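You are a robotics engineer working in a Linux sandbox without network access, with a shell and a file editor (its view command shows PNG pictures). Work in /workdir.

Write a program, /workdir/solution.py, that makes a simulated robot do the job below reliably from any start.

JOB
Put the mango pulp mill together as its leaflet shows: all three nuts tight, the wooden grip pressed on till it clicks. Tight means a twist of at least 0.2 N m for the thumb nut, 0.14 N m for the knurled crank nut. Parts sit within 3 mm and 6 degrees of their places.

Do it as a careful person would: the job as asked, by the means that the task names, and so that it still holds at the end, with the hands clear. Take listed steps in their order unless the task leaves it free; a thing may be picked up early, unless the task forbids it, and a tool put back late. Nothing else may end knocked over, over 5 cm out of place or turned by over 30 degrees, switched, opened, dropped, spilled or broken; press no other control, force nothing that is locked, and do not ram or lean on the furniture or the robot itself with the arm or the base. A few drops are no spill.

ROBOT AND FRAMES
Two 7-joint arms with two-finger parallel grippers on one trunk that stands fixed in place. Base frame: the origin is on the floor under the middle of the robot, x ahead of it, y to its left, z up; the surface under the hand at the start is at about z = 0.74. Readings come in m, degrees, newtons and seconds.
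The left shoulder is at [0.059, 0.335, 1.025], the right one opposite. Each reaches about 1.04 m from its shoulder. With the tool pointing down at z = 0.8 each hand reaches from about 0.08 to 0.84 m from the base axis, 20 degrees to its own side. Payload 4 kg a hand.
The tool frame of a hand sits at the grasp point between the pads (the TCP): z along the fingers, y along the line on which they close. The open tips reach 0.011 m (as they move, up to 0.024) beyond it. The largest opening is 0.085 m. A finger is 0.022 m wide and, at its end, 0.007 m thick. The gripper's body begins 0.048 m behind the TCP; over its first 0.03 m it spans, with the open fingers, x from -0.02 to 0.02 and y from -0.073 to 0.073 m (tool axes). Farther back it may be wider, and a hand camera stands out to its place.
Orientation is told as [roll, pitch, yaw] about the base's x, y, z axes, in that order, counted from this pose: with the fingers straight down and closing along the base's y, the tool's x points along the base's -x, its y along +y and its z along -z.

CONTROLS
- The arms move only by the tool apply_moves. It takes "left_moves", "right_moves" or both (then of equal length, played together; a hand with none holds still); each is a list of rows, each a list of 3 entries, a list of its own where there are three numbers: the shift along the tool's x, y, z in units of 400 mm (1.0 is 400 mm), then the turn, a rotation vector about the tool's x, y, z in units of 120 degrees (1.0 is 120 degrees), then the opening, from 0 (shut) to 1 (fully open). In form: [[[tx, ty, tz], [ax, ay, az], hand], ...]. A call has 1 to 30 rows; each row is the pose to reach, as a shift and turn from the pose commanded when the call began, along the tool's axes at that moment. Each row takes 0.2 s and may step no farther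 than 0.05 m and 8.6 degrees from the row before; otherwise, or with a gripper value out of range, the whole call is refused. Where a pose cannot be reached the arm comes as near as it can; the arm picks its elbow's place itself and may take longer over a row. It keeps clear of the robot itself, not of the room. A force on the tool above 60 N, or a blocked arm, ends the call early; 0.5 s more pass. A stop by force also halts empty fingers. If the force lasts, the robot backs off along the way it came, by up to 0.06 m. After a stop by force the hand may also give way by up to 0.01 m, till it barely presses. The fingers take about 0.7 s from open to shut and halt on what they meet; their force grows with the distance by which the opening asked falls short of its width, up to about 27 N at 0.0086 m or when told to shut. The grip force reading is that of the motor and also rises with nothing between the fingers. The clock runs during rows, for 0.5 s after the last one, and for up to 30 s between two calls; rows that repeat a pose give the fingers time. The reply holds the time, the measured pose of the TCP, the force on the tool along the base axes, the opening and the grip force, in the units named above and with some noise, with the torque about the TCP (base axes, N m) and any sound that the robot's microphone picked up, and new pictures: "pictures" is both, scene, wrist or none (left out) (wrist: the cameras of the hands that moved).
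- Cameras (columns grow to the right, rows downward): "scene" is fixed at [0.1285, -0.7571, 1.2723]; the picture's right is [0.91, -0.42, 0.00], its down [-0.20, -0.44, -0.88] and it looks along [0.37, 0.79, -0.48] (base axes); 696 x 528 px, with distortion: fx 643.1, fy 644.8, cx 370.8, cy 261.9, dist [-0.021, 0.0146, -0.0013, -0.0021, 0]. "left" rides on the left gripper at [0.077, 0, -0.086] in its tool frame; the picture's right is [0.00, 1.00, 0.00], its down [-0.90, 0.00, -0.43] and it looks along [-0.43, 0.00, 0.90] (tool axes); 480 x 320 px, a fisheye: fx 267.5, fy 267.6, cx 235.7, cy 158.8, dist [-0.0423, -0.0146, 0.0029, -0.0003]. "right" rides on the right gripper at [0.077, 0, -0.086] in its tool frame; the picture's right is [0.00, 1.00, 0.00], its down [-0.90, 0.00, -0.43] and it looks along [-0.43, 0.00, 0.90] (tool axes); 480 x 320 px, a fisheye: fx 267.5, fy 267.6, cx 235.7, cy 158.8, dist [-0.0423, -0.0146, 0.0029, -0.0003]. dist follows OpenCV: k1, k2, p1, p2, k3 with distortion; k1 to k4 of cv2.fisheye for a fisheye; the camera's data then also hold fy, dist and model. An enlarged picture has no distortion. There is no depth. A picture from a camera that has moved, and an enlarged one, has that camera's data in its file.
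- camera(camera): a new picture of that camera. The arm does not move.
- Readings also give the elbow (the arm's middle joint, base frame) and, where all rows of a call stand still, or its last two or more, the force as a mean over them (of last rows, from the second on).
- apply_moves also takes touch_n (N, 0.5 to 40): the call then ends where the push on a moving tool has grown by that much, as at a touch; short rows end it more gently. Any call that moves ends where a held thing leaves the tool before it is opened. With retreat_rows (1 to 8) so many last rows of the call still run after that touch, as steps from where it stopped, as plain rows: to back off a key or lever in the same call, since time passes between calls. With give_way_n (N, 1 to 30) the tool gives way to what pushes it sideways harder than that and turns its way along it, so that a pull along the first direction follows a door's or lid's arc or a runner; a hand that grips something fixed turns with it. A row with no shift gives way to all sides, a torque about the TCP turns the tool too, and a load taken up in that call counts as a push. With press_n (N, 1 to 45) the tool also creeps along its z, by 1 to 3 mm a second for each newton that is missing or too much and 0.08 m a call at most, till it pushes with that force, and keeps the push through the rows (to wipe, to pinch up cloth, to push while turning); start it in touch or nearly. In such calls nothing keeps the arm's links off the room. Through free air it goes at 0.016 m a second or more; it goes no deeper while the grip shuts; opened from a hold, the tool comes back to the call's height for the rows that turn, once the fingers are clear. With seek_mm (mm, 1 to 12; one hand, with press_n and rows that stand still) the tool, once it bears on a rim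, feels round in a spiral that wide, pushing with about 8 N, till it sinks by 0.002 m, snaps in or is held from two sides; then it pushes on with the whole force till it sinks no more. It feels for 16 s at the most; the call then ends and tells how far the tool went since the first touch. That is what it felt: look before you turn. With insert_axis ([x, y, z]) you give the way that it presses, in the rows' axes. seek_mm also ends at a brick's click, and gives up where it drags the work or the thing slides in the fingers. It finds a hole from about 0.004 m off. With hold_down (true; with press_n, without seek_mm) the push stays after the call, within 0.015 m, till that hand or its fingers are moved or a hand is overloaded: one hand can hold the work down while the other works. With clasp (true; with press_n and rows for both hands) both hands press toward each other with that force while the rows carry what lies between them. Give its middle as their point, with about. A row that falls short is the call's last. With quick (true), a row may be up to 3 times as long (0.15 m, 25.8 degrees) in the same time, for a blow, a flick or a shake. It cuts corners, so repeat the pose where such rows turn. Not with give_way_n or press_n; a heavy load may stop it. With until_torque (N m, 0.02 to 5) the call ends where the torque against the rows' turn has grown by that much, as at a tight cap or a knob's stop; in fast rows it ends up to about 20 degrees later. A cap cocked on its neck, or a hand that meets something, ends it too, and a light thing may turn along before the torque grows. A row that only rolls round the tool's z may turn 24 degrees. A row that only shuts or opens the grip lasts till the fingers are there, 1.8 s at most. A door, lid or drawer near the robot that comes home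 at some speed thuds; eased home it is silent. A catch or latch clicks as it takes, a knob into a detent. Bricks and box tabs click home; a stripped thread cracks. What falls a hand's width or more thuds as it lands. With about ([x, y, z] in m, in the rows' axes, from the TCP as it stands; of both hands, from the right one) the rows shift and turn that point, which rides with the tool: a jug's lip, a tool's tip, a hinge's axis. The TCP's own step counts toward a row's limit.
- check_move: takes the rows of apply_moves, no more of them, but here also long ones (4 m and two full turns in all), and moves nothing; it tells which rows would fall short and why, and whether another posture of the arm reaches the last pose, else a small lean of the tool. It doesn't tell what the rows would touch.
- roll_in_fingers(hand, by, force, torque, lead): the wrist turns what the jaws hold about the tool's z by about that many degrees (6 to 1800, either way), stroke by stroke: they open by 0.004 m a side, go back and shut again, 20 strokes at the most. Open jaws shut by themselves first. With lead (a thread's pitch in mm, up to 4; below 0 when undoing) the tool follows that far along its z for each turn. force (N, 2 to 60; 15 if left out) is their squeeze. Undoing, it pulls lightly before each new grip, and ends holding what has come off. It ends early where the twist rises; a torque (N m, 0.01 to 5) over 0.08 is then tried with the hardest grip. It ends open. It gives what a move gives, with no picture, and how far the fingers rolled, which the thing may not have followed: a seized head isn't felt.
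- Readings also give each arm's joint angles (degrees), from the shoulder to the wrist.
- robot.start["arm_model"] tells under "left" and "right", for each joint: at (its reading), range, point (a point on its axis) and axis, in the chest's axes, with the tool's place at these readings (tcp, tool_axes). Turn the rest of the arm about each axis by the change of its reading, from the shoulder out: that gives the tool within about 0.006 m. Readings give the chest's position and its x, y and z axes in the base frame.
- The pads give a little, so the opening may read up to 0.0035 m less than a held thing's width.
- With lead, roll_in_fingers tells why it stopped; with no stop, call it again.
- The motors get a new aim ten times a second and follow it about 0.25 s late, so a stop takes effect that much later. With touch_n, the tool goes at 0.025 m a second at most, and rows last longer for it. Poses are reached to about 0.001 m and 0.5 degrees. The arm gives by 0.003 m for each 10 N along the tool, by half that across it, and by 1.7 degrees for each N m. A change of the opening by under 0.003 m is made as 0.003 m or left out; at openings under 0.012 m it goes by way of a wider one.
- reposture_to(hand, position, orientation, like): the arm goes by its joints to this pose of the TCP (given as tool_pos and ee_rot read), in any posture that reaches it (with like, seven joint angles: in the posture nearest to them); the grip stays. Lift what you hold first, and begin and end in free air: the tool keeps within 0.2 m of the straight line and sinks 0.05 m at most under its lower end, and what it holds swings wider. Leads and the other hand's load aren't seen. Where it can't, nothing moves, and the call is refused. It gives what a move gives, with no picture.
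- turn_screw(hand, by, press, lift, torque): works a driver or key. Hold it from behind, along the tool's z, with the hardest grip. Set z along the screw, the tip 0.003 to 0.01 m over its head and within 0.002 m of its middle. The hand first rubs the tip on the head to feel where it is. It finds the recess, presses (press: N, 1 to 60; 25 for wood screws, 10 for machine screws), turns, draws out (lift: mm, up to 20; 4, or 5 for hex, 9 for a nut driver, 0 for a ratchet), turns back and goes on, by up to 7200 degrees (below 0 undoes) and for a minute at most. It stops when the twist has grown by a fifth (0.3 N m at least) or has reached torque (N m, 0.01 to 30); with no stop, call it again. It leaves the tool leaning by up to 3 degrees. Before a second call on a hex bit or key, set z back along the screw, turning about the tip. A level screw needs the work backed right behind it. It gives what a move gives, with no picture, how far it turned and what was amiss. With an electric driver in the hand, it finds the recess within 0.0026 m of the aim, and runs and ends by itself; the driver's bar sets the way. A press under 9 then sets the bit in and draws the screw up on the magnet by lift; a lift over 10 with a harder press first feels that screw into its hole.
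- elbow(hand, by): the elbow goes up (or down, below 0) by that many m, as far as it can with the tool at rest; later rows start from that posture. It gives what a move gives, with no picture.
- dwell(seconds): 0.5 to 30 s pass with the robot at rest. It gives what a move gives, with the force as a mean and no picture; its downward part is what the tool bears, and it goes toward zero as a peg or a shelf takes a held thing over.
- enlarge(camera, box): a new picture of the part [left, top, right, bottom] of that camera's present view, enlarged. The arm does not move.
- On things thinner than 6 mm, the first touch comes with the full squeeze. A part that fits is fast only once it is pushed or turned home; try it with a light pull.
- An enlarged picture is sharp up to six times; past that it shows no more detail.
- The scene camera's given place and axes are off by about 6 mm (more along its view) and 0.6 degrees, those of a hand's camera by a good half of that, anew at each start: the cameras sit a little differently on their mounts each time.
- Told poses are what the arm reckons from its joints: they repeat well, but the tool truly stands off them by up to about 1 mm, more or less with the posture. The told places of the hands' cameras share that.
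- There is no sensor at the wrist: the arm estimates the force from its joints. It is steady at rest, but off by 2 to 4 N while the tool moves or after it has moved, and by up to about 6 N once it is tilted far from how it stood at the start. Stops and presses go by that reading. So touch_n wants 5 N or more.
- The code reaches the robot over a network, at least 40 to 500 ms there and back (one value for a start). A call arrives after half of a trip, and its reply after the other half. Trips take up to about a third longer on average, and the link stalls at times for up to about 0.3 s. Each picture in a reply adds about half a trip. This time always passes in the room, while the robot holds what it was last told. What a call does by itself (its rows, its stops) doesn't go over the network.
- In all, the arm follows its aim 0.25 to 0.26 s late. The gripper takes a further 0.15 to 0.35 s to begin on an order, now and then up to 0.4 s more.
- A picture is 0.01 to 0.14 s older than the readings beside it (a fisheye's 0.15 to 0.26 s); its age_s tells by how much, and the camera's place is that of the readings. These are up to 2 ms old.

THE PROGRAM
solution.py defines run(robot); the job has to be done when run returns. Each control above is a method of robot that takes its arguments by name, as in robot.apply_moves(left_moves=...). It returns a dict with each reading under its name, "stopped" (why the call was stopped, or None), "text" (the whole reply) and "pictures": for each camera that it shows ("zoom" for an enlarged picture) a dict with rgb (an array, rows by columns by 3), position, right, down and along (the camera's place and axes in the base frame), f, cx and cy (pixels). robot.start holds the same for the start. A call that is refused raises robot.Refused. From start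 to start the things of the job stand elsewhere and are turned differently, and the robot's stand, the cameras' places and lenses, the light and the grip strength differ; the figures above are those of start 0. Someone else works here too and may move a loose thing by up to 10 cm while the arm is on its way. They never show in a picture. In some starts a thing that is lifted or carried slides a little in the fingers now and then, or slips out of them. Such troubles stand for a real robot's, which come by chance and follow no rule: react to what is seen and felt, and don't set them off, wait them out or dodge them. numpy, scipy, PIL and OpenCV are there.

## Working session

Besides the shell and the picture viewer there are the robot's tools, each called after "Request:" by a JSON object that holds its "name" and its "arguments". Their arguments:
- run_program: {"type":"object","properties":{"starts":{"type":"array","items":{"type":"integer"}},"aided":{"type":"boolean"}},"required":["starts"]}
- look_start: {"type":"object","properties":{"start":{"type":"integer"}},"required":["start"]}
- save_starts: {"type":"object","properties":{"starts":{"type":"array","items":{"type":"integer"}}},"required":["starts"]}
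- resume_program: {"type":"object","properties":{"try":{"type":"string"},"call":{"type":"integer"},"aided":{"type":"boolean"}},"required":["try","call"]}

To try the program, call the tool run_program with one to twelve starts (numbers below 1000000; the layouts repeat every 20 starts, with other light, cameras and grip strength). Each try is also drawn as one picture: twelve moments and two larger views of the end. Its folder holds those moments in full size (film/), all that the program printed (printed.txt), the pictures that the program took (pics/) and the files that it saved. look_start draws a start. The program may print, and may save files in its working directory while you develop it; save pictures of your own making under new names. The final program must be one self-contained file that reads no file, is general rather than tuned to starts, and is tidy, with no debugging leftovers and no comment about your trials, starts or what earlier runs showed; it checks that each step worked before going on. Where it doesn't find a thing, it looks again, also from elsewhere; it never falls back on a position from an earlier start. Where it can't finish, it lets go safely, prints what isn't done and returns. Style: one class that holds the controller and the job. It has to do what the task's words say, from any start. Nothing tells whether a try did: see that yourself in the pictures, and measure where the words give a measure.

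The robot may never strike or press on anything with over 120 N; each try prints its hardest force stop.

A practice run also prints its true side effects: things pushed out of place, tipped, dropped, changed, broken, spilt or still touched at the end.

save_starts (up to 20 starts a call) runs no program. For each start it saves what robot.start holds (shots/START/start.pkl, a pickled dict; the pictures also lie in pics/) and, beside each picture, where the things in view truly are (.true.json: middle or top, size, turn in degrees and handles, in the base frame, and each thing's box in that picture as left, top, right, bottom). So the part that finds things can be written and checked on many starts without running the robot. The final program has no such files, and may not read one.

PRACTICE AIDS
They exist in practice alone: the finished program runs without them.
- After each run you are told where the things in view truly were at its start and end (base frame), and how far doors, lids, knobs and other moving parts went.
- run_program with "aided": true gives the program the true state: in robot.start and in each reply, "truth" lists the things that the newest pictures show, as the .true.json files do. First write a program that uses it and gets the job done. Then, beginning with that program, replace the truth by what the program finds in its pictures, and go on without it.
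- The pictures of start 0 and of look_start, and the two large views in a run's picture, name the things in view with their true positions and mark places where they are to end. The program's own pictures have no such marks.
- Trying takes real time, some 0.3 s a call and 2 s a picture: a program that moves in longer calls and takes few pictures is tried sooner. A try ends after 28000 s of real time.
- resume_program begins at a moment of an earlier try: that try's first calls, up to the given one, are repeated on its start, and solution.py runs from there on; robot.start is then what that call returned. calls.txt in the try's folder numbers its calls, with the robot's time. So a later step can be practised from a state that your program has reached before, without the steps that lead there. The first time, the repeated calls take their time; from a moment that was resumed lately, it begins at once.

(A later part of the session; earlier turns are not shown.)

```bash
cd /workdir; cat src/a_geom.py src/b_parts.py
```

```text
"""Puts the mango pulp mill together as its leaflet shows.

Lengths are in mm and angles in degrees, except where the robot is spoken to.
Every part is found by fitting the edges of a solid model of it to a hand camera's picture.
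"""
import cv2
import numpy as np
from scipy.optimize import least_squares
from scipy.spatial.transform import Rotation

UP = np.array([0.0, 0.0, 1.0])
FINGERS_DOWN = np.diag([-1.0, 1.0, -1.0])


def wrap(angle, period=360.0):
    return (angle + period / 2) % period - period / 2


def unit(v):
    return v / (np.linalg.norm(v, axis=-1, keepdims=True) + 1e-12)


def polar(radius, angle, z=0.0):
    return np.array([radius * np.cos(np.radians(angle)), radius * np.sin(np.radians(angle)), z])


class Pose:
    """A rigid placement: axes R (columns) and origin p."""

    def __init__(self, p=(0, 0, 0), R=None):
        self.p = np.array(p, float)
        self.R = np.eye(3) if R is None else np.array(R, float)

    @staticmethod
    def upright(p, yaw=0.0):
        return Pose(p, Rotation.from_euler('z', yaw, degrees=True).as_matrix())

    @staticmethod
    def tool(p, yaw=0.0, pitch=0.0, roll=0.0):
        """A tool pose, its angles counted as the robot tells them."""
        return Pose(p, Rotation.from_euler('xyz', [roll, pitch, yaw], degrees=True).as_matrix() @ FINGERS_DOWN)

    def __matmul__(self, other):
        return Pose(self(other.p), self.R @ other.R)

    def __call__(self, points):
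        return np.asarray(points, float) @ self.R.T + self.p

    def inv(self):
        return Pose(-self.p @ self.R, self.R.T)

    def shifted(self, by):
        return Pose(self.p + by, self.R)

    def nudged(self, q, pivot=(0, 0, 0)):
        """Shifted by q[:3] along, and turned by q[3:] about, its own axes through pivot."""
        turn = Rotation.from_rotvec(q[3:6], degrees=True).as_matrix()
        return self @ Pose(np.add(q[:3], pivot) - turn @ pivot, turn)

    @property
    def yaw(self):
        """The heading of the y axis less a quarter turn, which serves for tools and parts alike."""
        return np.degrees(np.arctan2(-self.R[0, 1], self.R[1, 1]))

    @property
    def tilt(self):
        return np.degrees(np.arccos(min(1.0, abs(self.R[2, 2]))))


def in_polygon(u, v, polygon):
    inside = np.zeros(u.shape, bool)
    for (u0, v0), (u1, v1) in zip(polygon, np.roll(polygon, -1, 0)):
        if v0 != v1:
            inside ^= ((v0 > v) != (v1 > v)) & (u < u0 + (v - v0) * (u1 - u0) / (v1 - v0))
    return inside


def line_samples(a, b, outward, spacing=1.5, most=20):
    """Rows of point, tangent and outward direction along a straight edge."""
    a, b = np.asarray(a, float), np.asarray(b, float)
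    n = int(np.clip(round(np.linalg.norm(b - a) / spacing), 1, most))
    points = a + ((np.arange(n) + 0.5) / n)[:, None] * (b - a)
    return np.hstack([points, np.tile(np.r_[unit(b - a), unit(np.asarray(outward, float))], (n, 1))])


class Lathe:
    """A solid of revolution about a vertical axis; its (radius, z) profile runs anticlockwise."""

    def __init__(self, profile, at=(0, 0)):
        self.profile = np.array(profile, float)
        self.at = np.array([*at, 0.0])
        reach, heights = self.profile[:, 0].max(), self.profile[:, 1]
        self.low = self.at + [-reach, -reach, heights.min()]
        self.high = self.at + [reach, reach, heights.max()]

    def holds(self, points):
        points = points - self.at
        return in_polygon(np.hypot(points[:, 0], points[:, 1]), points[:, 2], self.profile)

    def edges(self, eye):
        """Samples of the outlines and sharp creases that face the eye."""
        eye = eye - self.at
        step = np.roll(self.profile, -1, 0) - self.profile
        normals = unit(np.c_[step[:, 1], -step[:, 0]])
        rows = []
        for i, (r, z) in enumerate(self.profile):
            if r > 0:
                angle = np.linspace(0, 2 * np.pi, int(np.clip(r * 4, 20, 72)), endpoint=False)
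                radial = np.c_[np.cos(angle), np.sin(angle), 0 * angle]
                points = r * radial + z * UP
                faces = [normals[k, 0] * radial + normals[k, 1] * UP for k in (i - 1, i)]
                front = [((eye - points) * face).sum(1) > 0 for face in faces]
                convex = step[i - 1, 0] * step[i, 1] > step[i - 1, 1] * step[i, 0]
                sharp = normals[i - 1] @ normals[i] < 0.75
                keep = (convex & (front[0] != front[1])) | (sharp & front[0] & front[1])
                rows.append(np.c_[points, np.cross(UP, radial), unit(faces[0] + faces[1])][keep])
            (dr, dz), (nr, nz) = step[i], normals[i]
            if dz > 0.5:
                cosine = (r + dr * (eye[2] - z) / dz) / (np.hypot(*eye[:2]) + 1e-9)
                for side in (-1, 1) if abs(cosine) < 1 else ():
                    radial = polar(1, np.degrees(np.arctan2(eye[1], eye[0]) + side * np.arccos(cosine)))
                    rows.append(line_samples(r * radial + z * UP, (r + dr) * radial + (z + dz) * UP,
                                             nr * radial + nz * UP))
        rows = np.vstack(rows)
        rows[:, :3] += self.at
        return rows


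class Prism:
    """A flat solid between two heights; its outline runs anticlockwise and its holes clockwise."""

    def __init__(self, outline, bottom, top, holes=()):
        self.loops = [np.array(loop, float) for loop in (outline, *holes)]
        self.low = np.r_[self.loops[0].min(0), bottom]
        self.high = np.r_[self.loops[0].max(0), top]

    def holds(self, points):
        return np.logical_xor.reduce([in_polygon(points[:, 0], points[:, 1], loop) for loop in self.loops])

    def edges(self, eye):
        rows = []
        bottom, top = self.low[2], self.high[2]
        for loop in self.loops:
            ahead = np.roll(loop, -1, 0)
            normals = unit(np.c_[(ahead - loop)[:, 1], (loop - ahead)[:, 0], np.zeros(len(loop))])
            front = ((eye[:2] - loop) * normals[:, :2]).sum(1) > 0
            for i, (a, b) in enumerate(zip(loop, ahead)):
                for z, way in ((top, 1), (bottom, -1)):
                    if front[i] or (eye[2] - z) * way > 0:
                        rows.append(line_samples([*a, z], [*b, z], normals[i] + way * UP, most=30))
                if front[i] != front[i - 1] and loop is self.loops[0]:
                    rows.append(line_samples([*a, bottom], [*a, top], normals[i] + normals[i - 1]))
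        return np.vstack(rows)


def box(x0, x1, y0, y1, z0, z1, yaw=0.0):
    corners = Pose.upright((0, 0, 0), yaw)([(x0, y0, 0), (x1, y0, 0), (x1, y1, 0), (x0, y1, 0)])
    return Prism(corners[:, :2], z0, z1)


def hole(x, radius, corners=20, phase=0.0):
    return [polar(radius, phase - 360 * k / corners)[:2] + (x, 0) for k in range(corners)]


def is_hidden(points, eye, bodies):
    """Which points are hidden from the eye by bodies, a list of (solids, pose)."""
    steps = np.r_[np.arange(0.8, 20, 1.2), np.arange(20, 190, 2.5)]
    ahead = points[:, None] + steps[:, None] * unit(eye - points)[:, None]
    clear = steps < np.linalg.norm(eye - points, axis=1)[:, None] - 25
    hidden = np.zeros(len(points), bool)
    for solids, pose in bodies:
        local = pose.inv()(ahead)
        for solid in solids:
            rows, columns = np.nonzero(clear & (local > solid.low).all(2) & (local < solid.high).all(2))
            hidden[rows[solid.holds(local[rows, columns])]] = True
    return hidden


def visible_edges(solids, pose, eye, others=()):
    """Edge samples of solids at pose, in their own frame, that neither they nor others hide."""
    rows = np.vstack([solid.edges(pose.inv()(eye)) for solid in solids])
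    return rows[~is_hidden(pose(rows[:, :3] + 0.35 * rows[:, 6:]), eye, [(solids, pose), *others])]


def tip_reach(opening):
    """How far the fingertips stand beyond the TCP at this opening."""
    return -30.4 + 0.97 * np.sqrt(57.15 ** 2 - (opening / 2 - 5) ** 2)


def gripper_solids(opening):
    tip, half = tip_reach(opening), opening / 2
    solids = [box(-16, 16, -38, 38, -120, -49)]
    for side in (-1, 1):
        for x, y0, y1, z0, z1 in ((12, -0.6, 9, tip - 38, tip + 0.8), (9, 6, 15, tip - 38, tip - 6),
                                  (15, 1, 24, tip - 50, tip - 36), (21, 2, 40, -120, tip - 50)):
            solids.append(box(-x, x, *sorted((side * (half + y0), side * (half + y1))), z0, z1))
    return solids


def gripper_outline(opening):
    """Edge samples of the open pads and the palm as the hand's own camera sees them, in the tool frame."""
    tip, rows = tip_reach(opening), []
    for s in (-1, 1):
        y = s * opening / 2
        for a, b, outward, spacing in (((-11, y, tip - 33), (-11, y, tip - 6), (-1, 0, 0), 1.7),
                                       ((-6, y, tip), (6, y, tip), UP, 1.5),
                                       ((9.86, y + s * 1.3, tip - 2), (9.86, y + s * 5.2, tip - 2), UP, 0.5),
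                                       ((14.29, s * 8.3, -50.44), (14.29, s * 13.5, -50.44), UP, 0.5),
                                       ((14.29, s * 1.3, -52.08), (14.29, s * 6.2, -50.74), UP, 0.5),
                                       ((14.29, s * 14.43, -51), (14.29, s * 14.43, -52.3), (0, s, 0), 0.2)):
            rows.append(line_samples(a, b, outward, spacing))
    return np.vstack(rows)


class View:
    """An undistorted picture, the pose of the camera that took it, and the gripper that shows in it."""

    def __init__(self, picture, camera, tool, opening):
        self.rgb = picture['rgb'].astype(np.float32)
        self.f, self.centre = picture['f'], np.array([picture['cx'], picture['cy']])
        self.camera, self.tool = camera, tool
        self.gripper = (gripper_solids(opening), tool)
        self.smooth = {}

    def project(self, points):
        v = (points - self.camera.p) @ self.camera.R
        return v[..., :2] / np.maximum(v[..., 2:], 1) * self.f + self.centre

    def on_plane(self, pixels, z):
        rays = np.concatenate([(pixels - self.centre) / self.f, np.ones_like(pixels[..., :1])], -1) @ self.camera.R.T
        return self.camera.p + rays * (z - self.camera.p[2]) / np.minimum(rays[..., 2:], -0.05)

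    def shows(self, pixels, margin=3):
        return (pixels > margin).all(-1) & (pixels < np.array(self.rgb.shape[1::-1]) - 1 - margin).all(-1)

    def scale(self, point):
        """Pixels for each mm at this point."""
        return self.f / max(20.0, (point - self.camera.p) @ self.camera.R[:, 2])

    def colours(self, pixels, blur=0.8):
        if blur not in self.smooth:
            self.smooth[blur] = cv2.GaussianBlur(self.rgb, (0, 0), blur)
        flat = pixels.reshape(-1, 2).astype(np.float32)
        padded = np.resize(flat, (len(flat) // 1024 + 1, 1024, 2)) if len(flat) else np.zeros((1, 1, 2), np.float32)
        found = cv2.remap(self.smooth[blur], padded, None, cv2.INTER_LINEAR, borderMode=cv2.BORDER_REPLICATE)
        return found.reshape(-1, 3)[:len(flat)].reshape(*pixels.shape[:-1], 3)

    def lay(self, rows, pose):
        """Pixels of edge samples, and the edges' outward normals there."""
        pixels = self.project(pose(rows[:, :3]))
        along = unit(self.project(pose(rows[:, :3] + 0.1 * rows[:, 3:6])) - pixels)
        normals = np.c_[-along[:, 1], along[:, 0]]
        outward = self.project(pose(rows[:, :3] + 0.1 * rows[:, 6:])) - pixels
        return pixels, normals * np.where((outward * normals).sum(1) < 0, -1, 1)[:, None]

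    def contrast(self, pixels, normals, gap):
        """How clearly an edge runs across normals at these pixels, from 0 to 1."""
        blur = round(max(0.8, gap * 0.6), 1)
        across = np.c_[-normals[..., 1], normals[..., 0]]
        a, b, c, d = (self.colours(pixels + gap * way, blur) for way in (normals, -normals, across, -across))
        step = np.abs(a - b).mean(-1) - 0.7 * np.abs(c - d).mean(-1)
        return np.tanh(np.maximum(step, 0) / (0.1 * (a + b).mean(-1) + 3)) * self.shows(pixels)

    def nearest_edges(self, pixels, normals, reach):
        """Offsets along normals of the likeliest edge within reach of each pixel, and its weight."""
        offsets = np.arange(-np.ceil(reach) - 1, np.ceil(reach) + 1.1, 0.5)
        along = np.c_[-normals[:, 1], normals[:, 0]]
        line = pixels[:, None] + offsets[:, None] * normals[:, None]
        profile = np.mean([self.colours(line + k * along[:, None]) for k in (-1.5, 0, 1.5)], 0)
        slope = np.linalg.norm(profile[:, 2:] - profile[:, :-2], axis=2)
        slope /= 0.02 * profile.mean((1, 2))[:, None] + 1.2
        before, here, after = slope[:, :-2], slope[:, 1:-1], slope[:, 2:]
        offsets = offsets[2:-2]
        merit = (here >= before) * (here > after) * (here > 1) * here ** 0.7 * np.exp(-(offsets / reach) ** 2)
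        rows, best = np.arange(len(pixels)), merit.argmax(1)
        a, b, c = before[rows, best], here[rows, best], after[rows, best]
        found = offsets[best] + 0.25 * (a - c) / np.minimum(a - 2 * b + c, -1e-6)
        weight = (merit[rows, best] > 0) * np.minimum(1, b / 4) * self.shows(pixels)
        return np.clip(found, -reach - 1, reach + 1), weight


class Fit:
    """A fitted pose; support is the share of the model's visible edges that the picture bears out."""

    def __init__(self, pose, support, count):
        self.pose, self.support, self.count = pose, support, count


def slide_search(view, solids, pose, span, others=(), axes=(0, 1), turns=(0.0,)):
    """The pose within span along its own axes, and turned by one of turns, whose edges match best."""
    scale = view.scale(pose.p)
    step = max(span / 14, 1.2 / scale)
    ticks = np.arange(-np.floor(span / step), np.floor(span / step) + 1) * step
    shifts = np.zeros((len(ticks) ** len(axes), 3))
    shifts[:, axes] = np.stack(np.meshgrid(*[ticks] * len(axes)), -1).reshape(-1, len(axes))
    best = (-1.0, pose)
    for turn in turns:
        turned = pose.nudged([0, 0, 0, 0, 0, turn])
        rows = visible_edges(solids, turned, view.camera.p, [view.gripper, *others])
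        rows = rows[view.shows(view.project(turned(rows[:, :3])))]
        if len(rows) < 8:
            continue
        rows = rows[::len(rows) // 160 + 1]
        normals = np.tile(view.lay(rows, turned)[1], (len(shifts), 1))
        pixels = view.project(turned(rows[:, :3]) + (shifts @ pose.R.T)[:, None]).reshape(-1, 2)
        score = view.contrast(pixels, normals, max(1.2, 0.6 * step * scale)).reshape(len(shifts), -1).mean(1)
        if score.max() > best[0]:
            best = (score.max(), turned.shifted(pose.R @ shifts[score.argmax()]))
    return best[1]


def fit_edges(views, solids, pose, spread, others=(), pivot=(0, 0, 0), reaches=(1.6, 1.0, 0.6, 0.4), prior=None):
    """Fits solids to the edges in views, starting from pose.

    spread tells how far each of the three shifts and three turns may differ from prior; 0 fixes it.
    """
    prior = prior or pose
    free = np.array(spread) > 0
    stiffness = 4 / np.array(spread, float)[free] ** 2
    offset = prior.inv() @ pose
    q = np.r_[offset(pivot) - pivot, Rotation.from_matrix(offset.R).as_rotvec(degrees=True)]

    def misses(values):
        at = prior.nudged(values, pivot)
        return np.concatenate([((view.project(at(points)) - found) * normals).sum(1) / tolerance
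                               for view, points, found, normals, tolerance in matches])

    for reach in reaches:
        matches, weights = [], np.zeros(0)
        for view in views:
            rows = visible_edges(solids, pose, view.camera.p, [view.gripper, *others])
            rows = rows[view.shows(view.project(pose(rows[:, :3])))]
            if len(rows):
                pixels, normals = view.lay(rows, pose)
                width = max(2.0, reach * view.scale(pose(rows[:, :3].mean(0))))
                offsets, weight = view.nearest_edges(pixels, normals, width)
                matches.append((view, rows[:, :3], pixels + offsets[:, None] * normals, normals, 0.35 * width))
                weights = np.r_[weights, weight]
        if not matches:
            return Fit(pose, 0.0, 0)
        miss = misses(q)
        slopes = np.array([(misses(q + 0.01 * way) - miss) / 0.01 for way in np.eye(6)])[free]
        for _ in range(8):
            pulls = slopes * weights / (1 + miss ** 2)
            step = -np.linalg.solve(pulls @ slopes.T + np.diag(stiffness), pulls @ miss + stiffness * q[free])
            q[free] += step
            miss = miss + step @ slopes
        pose = prior.nudged(q, pivot)
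    return Fit(pose, np.mean((np.abs(miss) < 1.8) & (weights > 0.25)), len(miss))


# The parts, each with its foot at z = 0, and the heights at which they sit in the stand.
TABLE, TRAY = 740.0, 744.0
POST_X, POST_TOP, STUD_TOP = 80.0, 165.0, 184.0
CUP_SEAT, HOPPER_SEAT, SIEVE_SEAT, PADDLE_SEAT = 14.0, 79.1, 109.6, 113.9
BRIDGE_TOP, PIN_X = POST_TOP + 8, 50.0
HUB_TOP, SHOULDER, SHAFT_TOP = 26.5, 66.0, 86.0


def stud(bottom, top, at=(0, 0)):
    return Lathe([(0, bottom), (2.8, bottom), (2.8, top - 1.2), (1.9, top), (0, top)], at)


def mirrored(half):
    return half + [(x, -y) for x, y in half[::-1]]


def green(r, g, b):
    return np.clip((g / (r + 4) - 1.15) * 5, 0, 1) * np.clip((g / (b + 1) - 0.85) * 8, 0, 1)


def red(r, g, b):
    return np.clip((r / (g + 4) - 1.5) * 3, 0, 1) * np.clip((b / (g + 1) - 0.6) * 6, 0, 1)


def brass(r, g, b):
    return np.clip((g / (b + 4) - 1.7) * 2, 0, 1) * np.clip((g / (r + 1) - 0.62) * 10, 0, 1)


def brown(r, g, b):
    return np.clip((r / (g + 2) - 1.1) * 6, 0, 1) * np.clip((r / (b + 2) - 1.1) * 4, 0, 1)


def black(r, g, b):
    return np.clip((105 - np.maximum(r, g)) / 25, 0, 1) * np.clip((1.4 - np.maximum(r, g) / (np.minimum(r, b) + 3)) * 6, 0, 1)


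def grey(r, g, b):
    return np.clip((1.45 - np.maximum(r, g) / (np.minimum(r, b) + 3)) * 4, 0, 1) * np.clip((g - 25) / 25, 0, 1)


class Part:
    """What a part looks like.

    face is the height of the outline by which it is first spotted, colour rates a pixel as its own,
    and period is the turn after which it looks the same (0 for a round part).
    """

    def __init__(self, name, solids, face, colour, period=0, rest=TRAY):
        self.name, self.solids, self.face, self.colour = name, solids, face, colour
        self.period, self.rest = period, rest
        self.height = max(solid.high[2] for solid in solids)
        self.radius = max(np.abs(np.r_[solid.low[:2], solid.high[:2]]).max() for solid in solids)


STAND = Part('stand', [
    box(-99.3, 99.3, -59.3, 59.3, 6, 13.7), Lathe([(28.3, 14), (30.3, 14), (30.3, 19), (28.3, 19)]),
    Lathe([(47.3, 99), (56, 99), (56, 107), (47.3, 107)]),
    *(Lathe([(0, 22), (7.4, 22), (7.4, POST_TOP), (0, POST_TOP)], (x, 0)) for x in (-POST_X, POST_X)),
    *(stud(POST_TOP, STUD_TOP, (x, 0)) for x in (-POST_X, POST_X))], 107, green, 180, TABLE)
CUP = Part('cup', [Lathe([(0, 0), (25.9, 0), (29, 58), (25.9, 58), (23, 3), (0, 3)])], 58, grey)
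HOPPER = Part('hopper', [Lathe([(14, 0), (17, 0), (46, 19), (46, 27), (52, 27), (49.4, 39), (55, 70), (51.8, 70),
                                (44.9, 32), (44.9, 30.5), (39, 30.5), (39, 20)])], 70, grey)
SIEVE = Part('sieve', [Lathe([(0, 0), (43.9, 0), (43.9, 3), (10, 3), (10, 17), (5.8, 17), (4, 14.5), (4, 3), (0, 3)])],
             3, grey)
PADDLE = Part('paddle', [
    Lathe([(0, 0), (1.5, 0), (3.6, 3), (3.6, 17), (12.9, 17), (12.9, HUB_TOP), (6, HUB_TOP), (6, SHOULDER - 0.7),
           (5.3, SHOULDER), (0, SHOULDER)]),
    Prism(hole(0, 4.65, 6, 30)[::-1], SHOULDER, 73.8), stud(73.8, SHAFT_TOP),
    *(box(12.3, 39.8, -1.9, 1.9, 0, 24.5, 120 * k) for k in range(3))], 24.5, red, 120)
SLEEVE = Part('sleeve', [Lathe([(6.6, 0), (11, 0), (11, 23), (7.8, 23), (6.6, 21)])], 23, black)
BRIDGE = Part('bridge', [Prism(mirrored([(-95, -14), (95, -14)]), 0, 8,
                               [hole(-POST_X, 3.7), hole(0, 6.9), hole(POST_X, 3.7)])], 8, green, 180, TRAY + 24)
THUMB_NUT = Part('thumb nut', [Lathe([(0, 0), (13.15, 0), (13.15, 11.4), (12.9, 14.4), (7, 17.5), (0, 18)])], 14.4, brass)
CRANK = Part('crank', [
    Prism(mirrored([(-11, -5), (-10.3, -8), (-8.2, -10.2), (-5, -11), (11, -11), (53.5, -8.3), (57, -7), (59.3, -4.3),
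                    (60, -1.5)]), 0, 9, [hole(0, 5.04, 6, 30)]),
    Lathe([(0, 9), (4, 9), (4, 29), (3, 30), (0, 30)], (PIN_X, 0))], 9, grey, 360)
CRANK_NUT = Part('crank nut', [Lathe([(0, 0), (10.95, 0), (10.95, 10.8), (10.4, 13.8), (6, 16.5), (0, 17)])], 13.8, black)
GRIP = Part('grip', [Lathe([(0, 0), (9.1, 0), (13.45, 22.5), (13.2, 29.4), (7, 33.5), (0, 34)])], 29.4, brown)


def spot(view, part, taken=(), most=4):
    """The likeliest places of part on the table in a wide view, best first; taken lists bodies to pass over."""
    cell = 1.5
    xs, ys = np.arange(180, 920, cell), np.arange(-600, 600, cell)
    grid = np.stack([*np.meshgrid(xs, ys), np.full((len(ys), len(xs)), part.rest + part.face)], -1)
    pixels = view.project(grid)
    image = view.colours(pixels, max(0.5, round(0.4 * cell * view.scale(view.on_plane(view.centre, TABLE)), 1)))
    usable = view.shows(pixels)
    for solids, pose in taken:
        corners = np.vstack([np.stack(np.meshgrid(*zip(s.low, s.high)), -1).reshape(-1, 3) for s in solids])
        outline = cv2.convexHull(view.on_plane(view.project(pose(corners)), grid[0, 0, 2])[:, :2].astype(np.float32))
        mask = cv2.fillConvexPoly(np.zeros(usable.shape, np.uint8), ((outline - grid[0, 0, :2]) / cell).astype(np.int32), 1)
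        usable &= mask == 0
    gx, gy = (cv2.Sobel(image, cv2.CV_32F, *order, scale=1 / 8) for order in ((1, 0), (0, 1)))
    field = np.stack([(gx * gx - gy * gy).sum(2), (2 * gx * gy).sum(2)], -1)
    strength = (np.linalg.norm(field, axis=2) + 1e-6) ** 0.5
    field *= (usable * np.tanh(strength / (0.04 * image.mean(2) + 2)) / strength ** 2)[..., None].astype(np.float32)
    tint = (part.colour(*np.moveaxis(image, 2, 0)) * usable).astype(np.float32)

    rows = np.vstack([solid.edges(1e5 * UP) for solid in part.solids])
    rows = rows[(np.abs(rows[:, 2] - part.face) < 2.5) & (np.abs(rows[:, 5]) < 0.1)]
    half = int(np.linalg.norm(rows[:, :2], axis=1).max() / cell) + 2
    ticks = np.arange(-half, half + 1) * cell
    patch = np.stack([*np.meshgrid(ticks, ticks), np.full((len(ticks),) * 2, part.face - 1.0)], -1).reshape(-1, 3)
    step = np.degrees(2.5 / (half * cell))
    best, best_yaw = np.zeros(usable.shape, np.float32), np.zeros(usable.shape, np.float32)
    for yaw in np.arange(0, part.period, step) if part.period and part is not STAND else (0.0,):
        turn = Pose.upright((0, 0, 0), yaw)
        column, row = np.round(turn(rows[:, :3])[:, :2] / cell).astype(int).T + half
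        double = 2 * (np.arctan2(rows[:, 4], rows[:, 3]) + np.radians(yaw + 90))
        score = 0
        for k, wave in enumerate((np.cos, np.sin)):
            kernel = np.zeros((len(ticks),) * 2, np.float32)
            np.add.at(kernel, (row, column), wave(double) / len(rows))
            score = score + cv2.filter2D(field[..., k], -1, kernel, borderType=cv2.BORDER_CONSTANT)
        local = turn.inv()(patch)
        body = np.any([s.holds(local) & (s.low[2] < part.face - 1 < s.high[2]) for s in part.solids], 0)
        kernel = (body / body.sum()).reshape(len(ticks), -1).astype(np.float32)
        score = score * cv2.filter2D(tint, -1, kernel, borderType=cv2.BORDER_CONSTANT)
        best_yaw[score > best] = yaw
        best = np.maximum(best, score)
    places = []
    while len(places) < most and best.max() > max(0.12, 0.4 * (places[0][0] if places else 0)):
        row, column = np.unravel_index(best.argmax(), best.shape)
        places.append((best.max(), Pose.upright((xs[column], ys[row], part.rest), best_yaw[row, column])))
        cv2.circle(best, (int(column), int(row)), int(18 / cell), 0, -1)
    return places
```

```bash
cd /workdir; cat src/c_eyes.py src/d_job.py
```

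```text
def camera_pose(picture):
    """The camera's pose as a picture tells it."""
    u, _, v = np.linalg.svd(np.array([picture['right'], picture['down'], picture['along']]).T)
    return Pose(np.array(picture['position']) * 1000, u @ v)


def fit_mount(picture, mount, opening):
    """Where a hand camera truly sits on its tool, from a picture of the open gripper; mount is the told place."""
    view = View(picture, mount, Pose(), opening)
    rows = gripper_outline(opening)
    pixels, normals = view.lay(rows, Pose())
    shifts = np.stack(np.meshgrid(*[np.arange(-8, 8.1, 0.8)] * 3), -1).reshape(-1, 3)
    trial = view.project(rows[::2, :3] - shifts[:, None])
    outside, inside = (view.colours(trial + way * normals[::2], 1.5).mean(-1) + 3 for way in (4, -4))
    q = np.r_[shifts[np.tanh(2 * np.log(outside / inside)).mean(1).argmax()] @ mount.R, np.zeros(4)]

    def misses(values):
        view.camera = mount.nudged(values)
        return ((view.project(rows[:, :3]) - found) * normals).sum(1) + values[6]

    for reach in (8, 5, 3, 2.5):
        view.camera = mount.nudged(q)
        pixels, normals = view.lay(rows, Pose())
        offsets = np.arange(-reach - 0.5, reach + 0.6, 0.25)
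        profile = view.colours(pixels[:, None] + offsets[:, None] * normals[:, None]).mean(-1)
        rise = np.maximum(profile[:, 4:] - profile[:, :-4], 0) + 1e-3
        peak = np.maximum(rise - 0.6 * rise.max(1, keepdims=True), 0)
        found = pixels + (peak @ offsets[2:-2] / peak.sum(1))[:, None] * normals
        weight = np.minimum(1, rise.max(1) / 8)
        q = least_squares(lambda v: np.r_[misses(v) * weight / 0.3, v / [3, 3, 3, 0.35, 0.35, 0.35, 0.15]], q, loss='soft_l1').x
    return Fit(mount.nudged(q), np.mean((np.abs(misses(q)) < 0.8) & (weight > 0.4)), len(rows))


class Failed(Exception):
    """A step did not work."""


LEFT, RIGHT = 'left', 'right'
SIDE = {LEFT: 1, RIGHT: -1}
OPEN = 85.0


class MillJob:
    """The controller and the job."""

    def __init__(self, robot):
        self.robot = robot
        self.reading = robot.start
        self.lens = {hand: robot.start['pictures'][hand] for hand in SIDE}
        self.mount = {hand: self.tool(hand).inv() @ camera_pose(self.lens[hand]) for hand in SIDE}
        self.opening = {hand: OPEN for hand in SIDE}
        self.held = {hand: None for hand in SIDE}
        self.stand = None
        self.mounted = []
        self.seen = {}

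    # ---- Moving ----

    def call(self, control, **arguments):
        reply = getattr(self.robot, control)(**arguments)
        if 'left_tool_pos' in reply:
            self.reading = reply
        return reply

    def tool(self, hand):
        roll, pitch, yaw = self.reading[hand + '_ee_rot']
        return Pose.tool(np.array(self.reading[hand + '_tool_pos']) * 1000, yaw, pitch, roll)

    def width(self, hand):
        return self.reading[hand + '_opening'] * 1000

    def force(self, hand):
        return np.array(self.reading[hand + '_contact_force'])

    @staticmethod
    def angles(hand, pose):
        """Yaw, pitch and roll of a tool pose, the yaw counted the way round that this wrist can turn."""
        roll, pitch, yaw = Rotation.from_matrix(pose.R @ FINGERS_DOWN).as_euler('xyz', degrees=True)
        return np.array([wrap(yaw - 130 * SIDE[hand]) + 130 * SIDE[hand], pitch, roll])

    def play(self, hand, poses, **options):
        """One call of apply_moves that takes the tool through poses."""
        back = self.tool(hand).inv()
        rows = [[(step.p / 400).tolist(), (Rotation.from_matrix(step.R).as_rotvec(degrees=True) / 120).tolist(),
                 float(np.clip(self.opening[hand] / OPEN, 0, 1))] for step in (back @ pose for pose in poses)]
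        return self.call('apply_moves', **{hand + '_moves': rows}, pictures='none', **options)

    def move(self, hand, goal, stride=45.0, rest=0, **options):
        """Moves the tool straight to goal, by stride mm a row at the most, and rests there for some rows."""
        while True:
            start = self.tool(hand)
            angles, turn = self.angles(hand, start), self.angles(hand, goal) - self.angles(hand, start)
            need = max(np.linalg.norm(goal.p - start.p) / stride, np.abs(turn).sum() / 8.0)
            share = min(1.0, 20 / max(need, 1e-6))
            speeds = np.ones(int(np.ceil(need * share + 1e-6)))
            if stride > 5:
                speeds = np.r_[0.3, 0.7, speeds[2:], 0.7, 0.3] if need > 0.3 else speeds
            shares = np.r_[np.cumsum(speeds) / speeds.sum(), np.ones(rest if share == 1 else 0)] * share
            reply = self.play(hand, [Pose.tool(start.p + s * (goal.p - start.p), *(angles + s * turn)) for s in shares],
                              **options)
            if share == 1 or reply['stopped']:
                return reply
            if np.linalg.norm(self.tool(hand).p - start.p - share * (goal.p - start.p)) > 40:
                raise Failed(f'the {hand} arm cannot reach its goal')

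    def settle(self, hand, goal, within=0.4, tries=5):
        """Moves to goal and corrects for the joints' friction till the tool is this near."""
        for attempt in range(tries):
            miss = goal.p - self.tool(hand).p
            turn = Rotation.from_matrix(goal.R @ self.tool(hand).R.T).as_rotvec(degrees=True)
            if np.linalg.norm(miss[:2]) < within and abs(miss[2]) < 1 and np.abs(turn).max() < 0.35:
                return
            self.move(hand, goal.shifted(-0.35 * miss * (np.linalg.norm(miss) < 1.5)), stride=15, rest=2)

    def set_opening(self, hand, opening):
        self.opening[hand] = opening
        return self.play(hand, [self.tool(hand)] * 2)

    def travel(self, hand, goal, height):
        """Rises to height, crosses over and comes down to goal."""
        here = self.tool(hand)
        height = max(height, goal.p[2])
        if here.p[2] < height - 5:
            self.move(hand, Pose([*here.p[:2], height], here.R))
        if height > goal.p[2] + 5:
            self.move(hand, Pose([*goal.p[:2], height], goal.R))
        self.move(hand, goal, rest=3)

    # ---- Seeing ----

    def snap(self, hand, centre, half):
        """An enlarged picture about a direction of the hand's camera; both are tangents of angles."""
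        lens = self.lens[hand]
        ends = np.array([centre - np.array([half, 0]), centre + np.array([half, 0])])
        radius = np.linalg.norm(ends, axis=1, keepdims=True) + 1e-9
        angle = np.arctan(radius)
        bent = angle * (1 + sum(k * angle ** (2 * i + 2) for i, k in enumerate(lens['dist'])))
        (left, top), (right, bottom) = ends / radius * bent * lens['f'] + [lens['cx'], lens['cy']]
        rows, columns = lens['rgb'].shape[:2]
        row = np.clip((top + bottom) / 2, 12, rows - 12)
        box_ = [np.clip(left, 0, columns - 40), row - 12, np.clip(right, 40, columns), row + 12]
        return self.call('enlarge', camera=hand, box=[int(round(v)) for v in box_])['pictures']['zoom']

    def look(self, hand, points, margin=10.0):
        """A view that takes in these points with a margin."""
        tool = self.tool(hand)
        camera = tool @ self.mount[hand]
        rays = camera.inv()(np.reshape(points, (-1, 3)))
        depth = np.maximum(rays[:, 2:], 30)
        low = np.maximum(((rays[:, :2] - margin) / depth).min(0), [-1.0, -0.9])
        high = np.minimum(((rays[:, :2] + margin) / depth).max(0), [1.0, 0.9])
        picture = self.snap(hand, (low + high) / 2, np.clip((high - low).max() / 2, 0.15, 0.85))
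        return View(picture, camera, tool, self.width(hand))

    def look_at(self, hand, bodies, margin=10.0):
        eye = (self.tool(hand) @ self.mount[hand]).p
        return self.look(hand, np.vstack([pose(solid.edges(pose.inv()(eye))[:, :3])
                                          for solids, pose in bodies for solid in solids]), margin)

    def calibrate(self, hand):
        """Finds how the hand's camera sits on its mount, by how the open gripper shows in it."""
        for shift in (0, 60, -60):
            self.travel(hand, Pose.tool([400 + shift, SIDE[hand] * 290, 1090], SIDE[hand] * 10), 1090)
            fit = fit_mount(self.snap(hand, np.array([0, 0.4]), 0.6), self.mount[hand], self.width(hand))
            if fit.support > 0.8:
                self.mount[hand] = fit.pose
                return
        raise Failed(f'the {hand} camera could not be calibrated')

    def bodies(self, hand=None):
        """The stand, what is mounted on it, and what the hand holds."""
        found = [(STAND.solids, self.stand)] if self.stand else []
        found += [(part.solids, self.stand @ pose) for part, pose in self.mounted]
        if hand and self.held[hand]:
            found.append((self.held[hand][0].solids, self.tool(hand) @ self.held[hand][1]))
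        return found

    def refine(self, hand, part, pose, span):
        """Looks closely for a loose part within span of pose."""
        view = self.look_at(hand, [(part.solids, pose)], span + 4)
        others = [] if part is STAND else self.bodies()
        turns = np.arange(-6, 6.1, 2) if part.period and span > 5 else (0.0,)
        pose = slide_search(view, part.solids, pose, span, others, turns=turns)
        return fit_edges([view], part.solids, pose, [3, 3, 1.0, 0, 0, 3 * bool(part.period)], others)

    def survey(self, hand, part):
        """Finds a part on the table, from one lookout after another."""
        for x, y in ((400, 290), (480, 200), (340, 150), (480, 400)):
            self.travel(hand, Pose.tool([x, SIDE[hand] * y, 1090], SIDE[hand] * 10), 1090)
            tool = self.tool(hand)
            view = View(self.snap(hand, np.array([0, -0.05]), 0.75), tool @ self.mount[hand], tool, self.width(hand))
            for _, pose in spot(view, part, self.bodies()):
                fit = self.refine(hand, part, pose, 9)
                if fit.support > 0.7:
                    return fit.pose
        raise Failed(f'the {part.name} was not found')

    def find_stand(self):
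        hand = LEFT
        self.stand = None
        self.travel(hand, Pose.tool([420, 60, 1090], 10), 1090)
        tool = self.tool(hand)
        view = View(self.snap(hand, np.array([0, 0.05]), 0.7), tool @ self.mount[hand], tool, self.width(hand))
        for _, pose in spot(view, STAND):
            pose = slide_search(view, STAND.solids, pose, 4, turns=np.arange(0, 180, 3))
            fit = self.refine(hand, STAND, pose, 6)
            if fit.support > 0.6:
                self.stand = fit.pose
                return
        raise Failed('the stand was not found')
```

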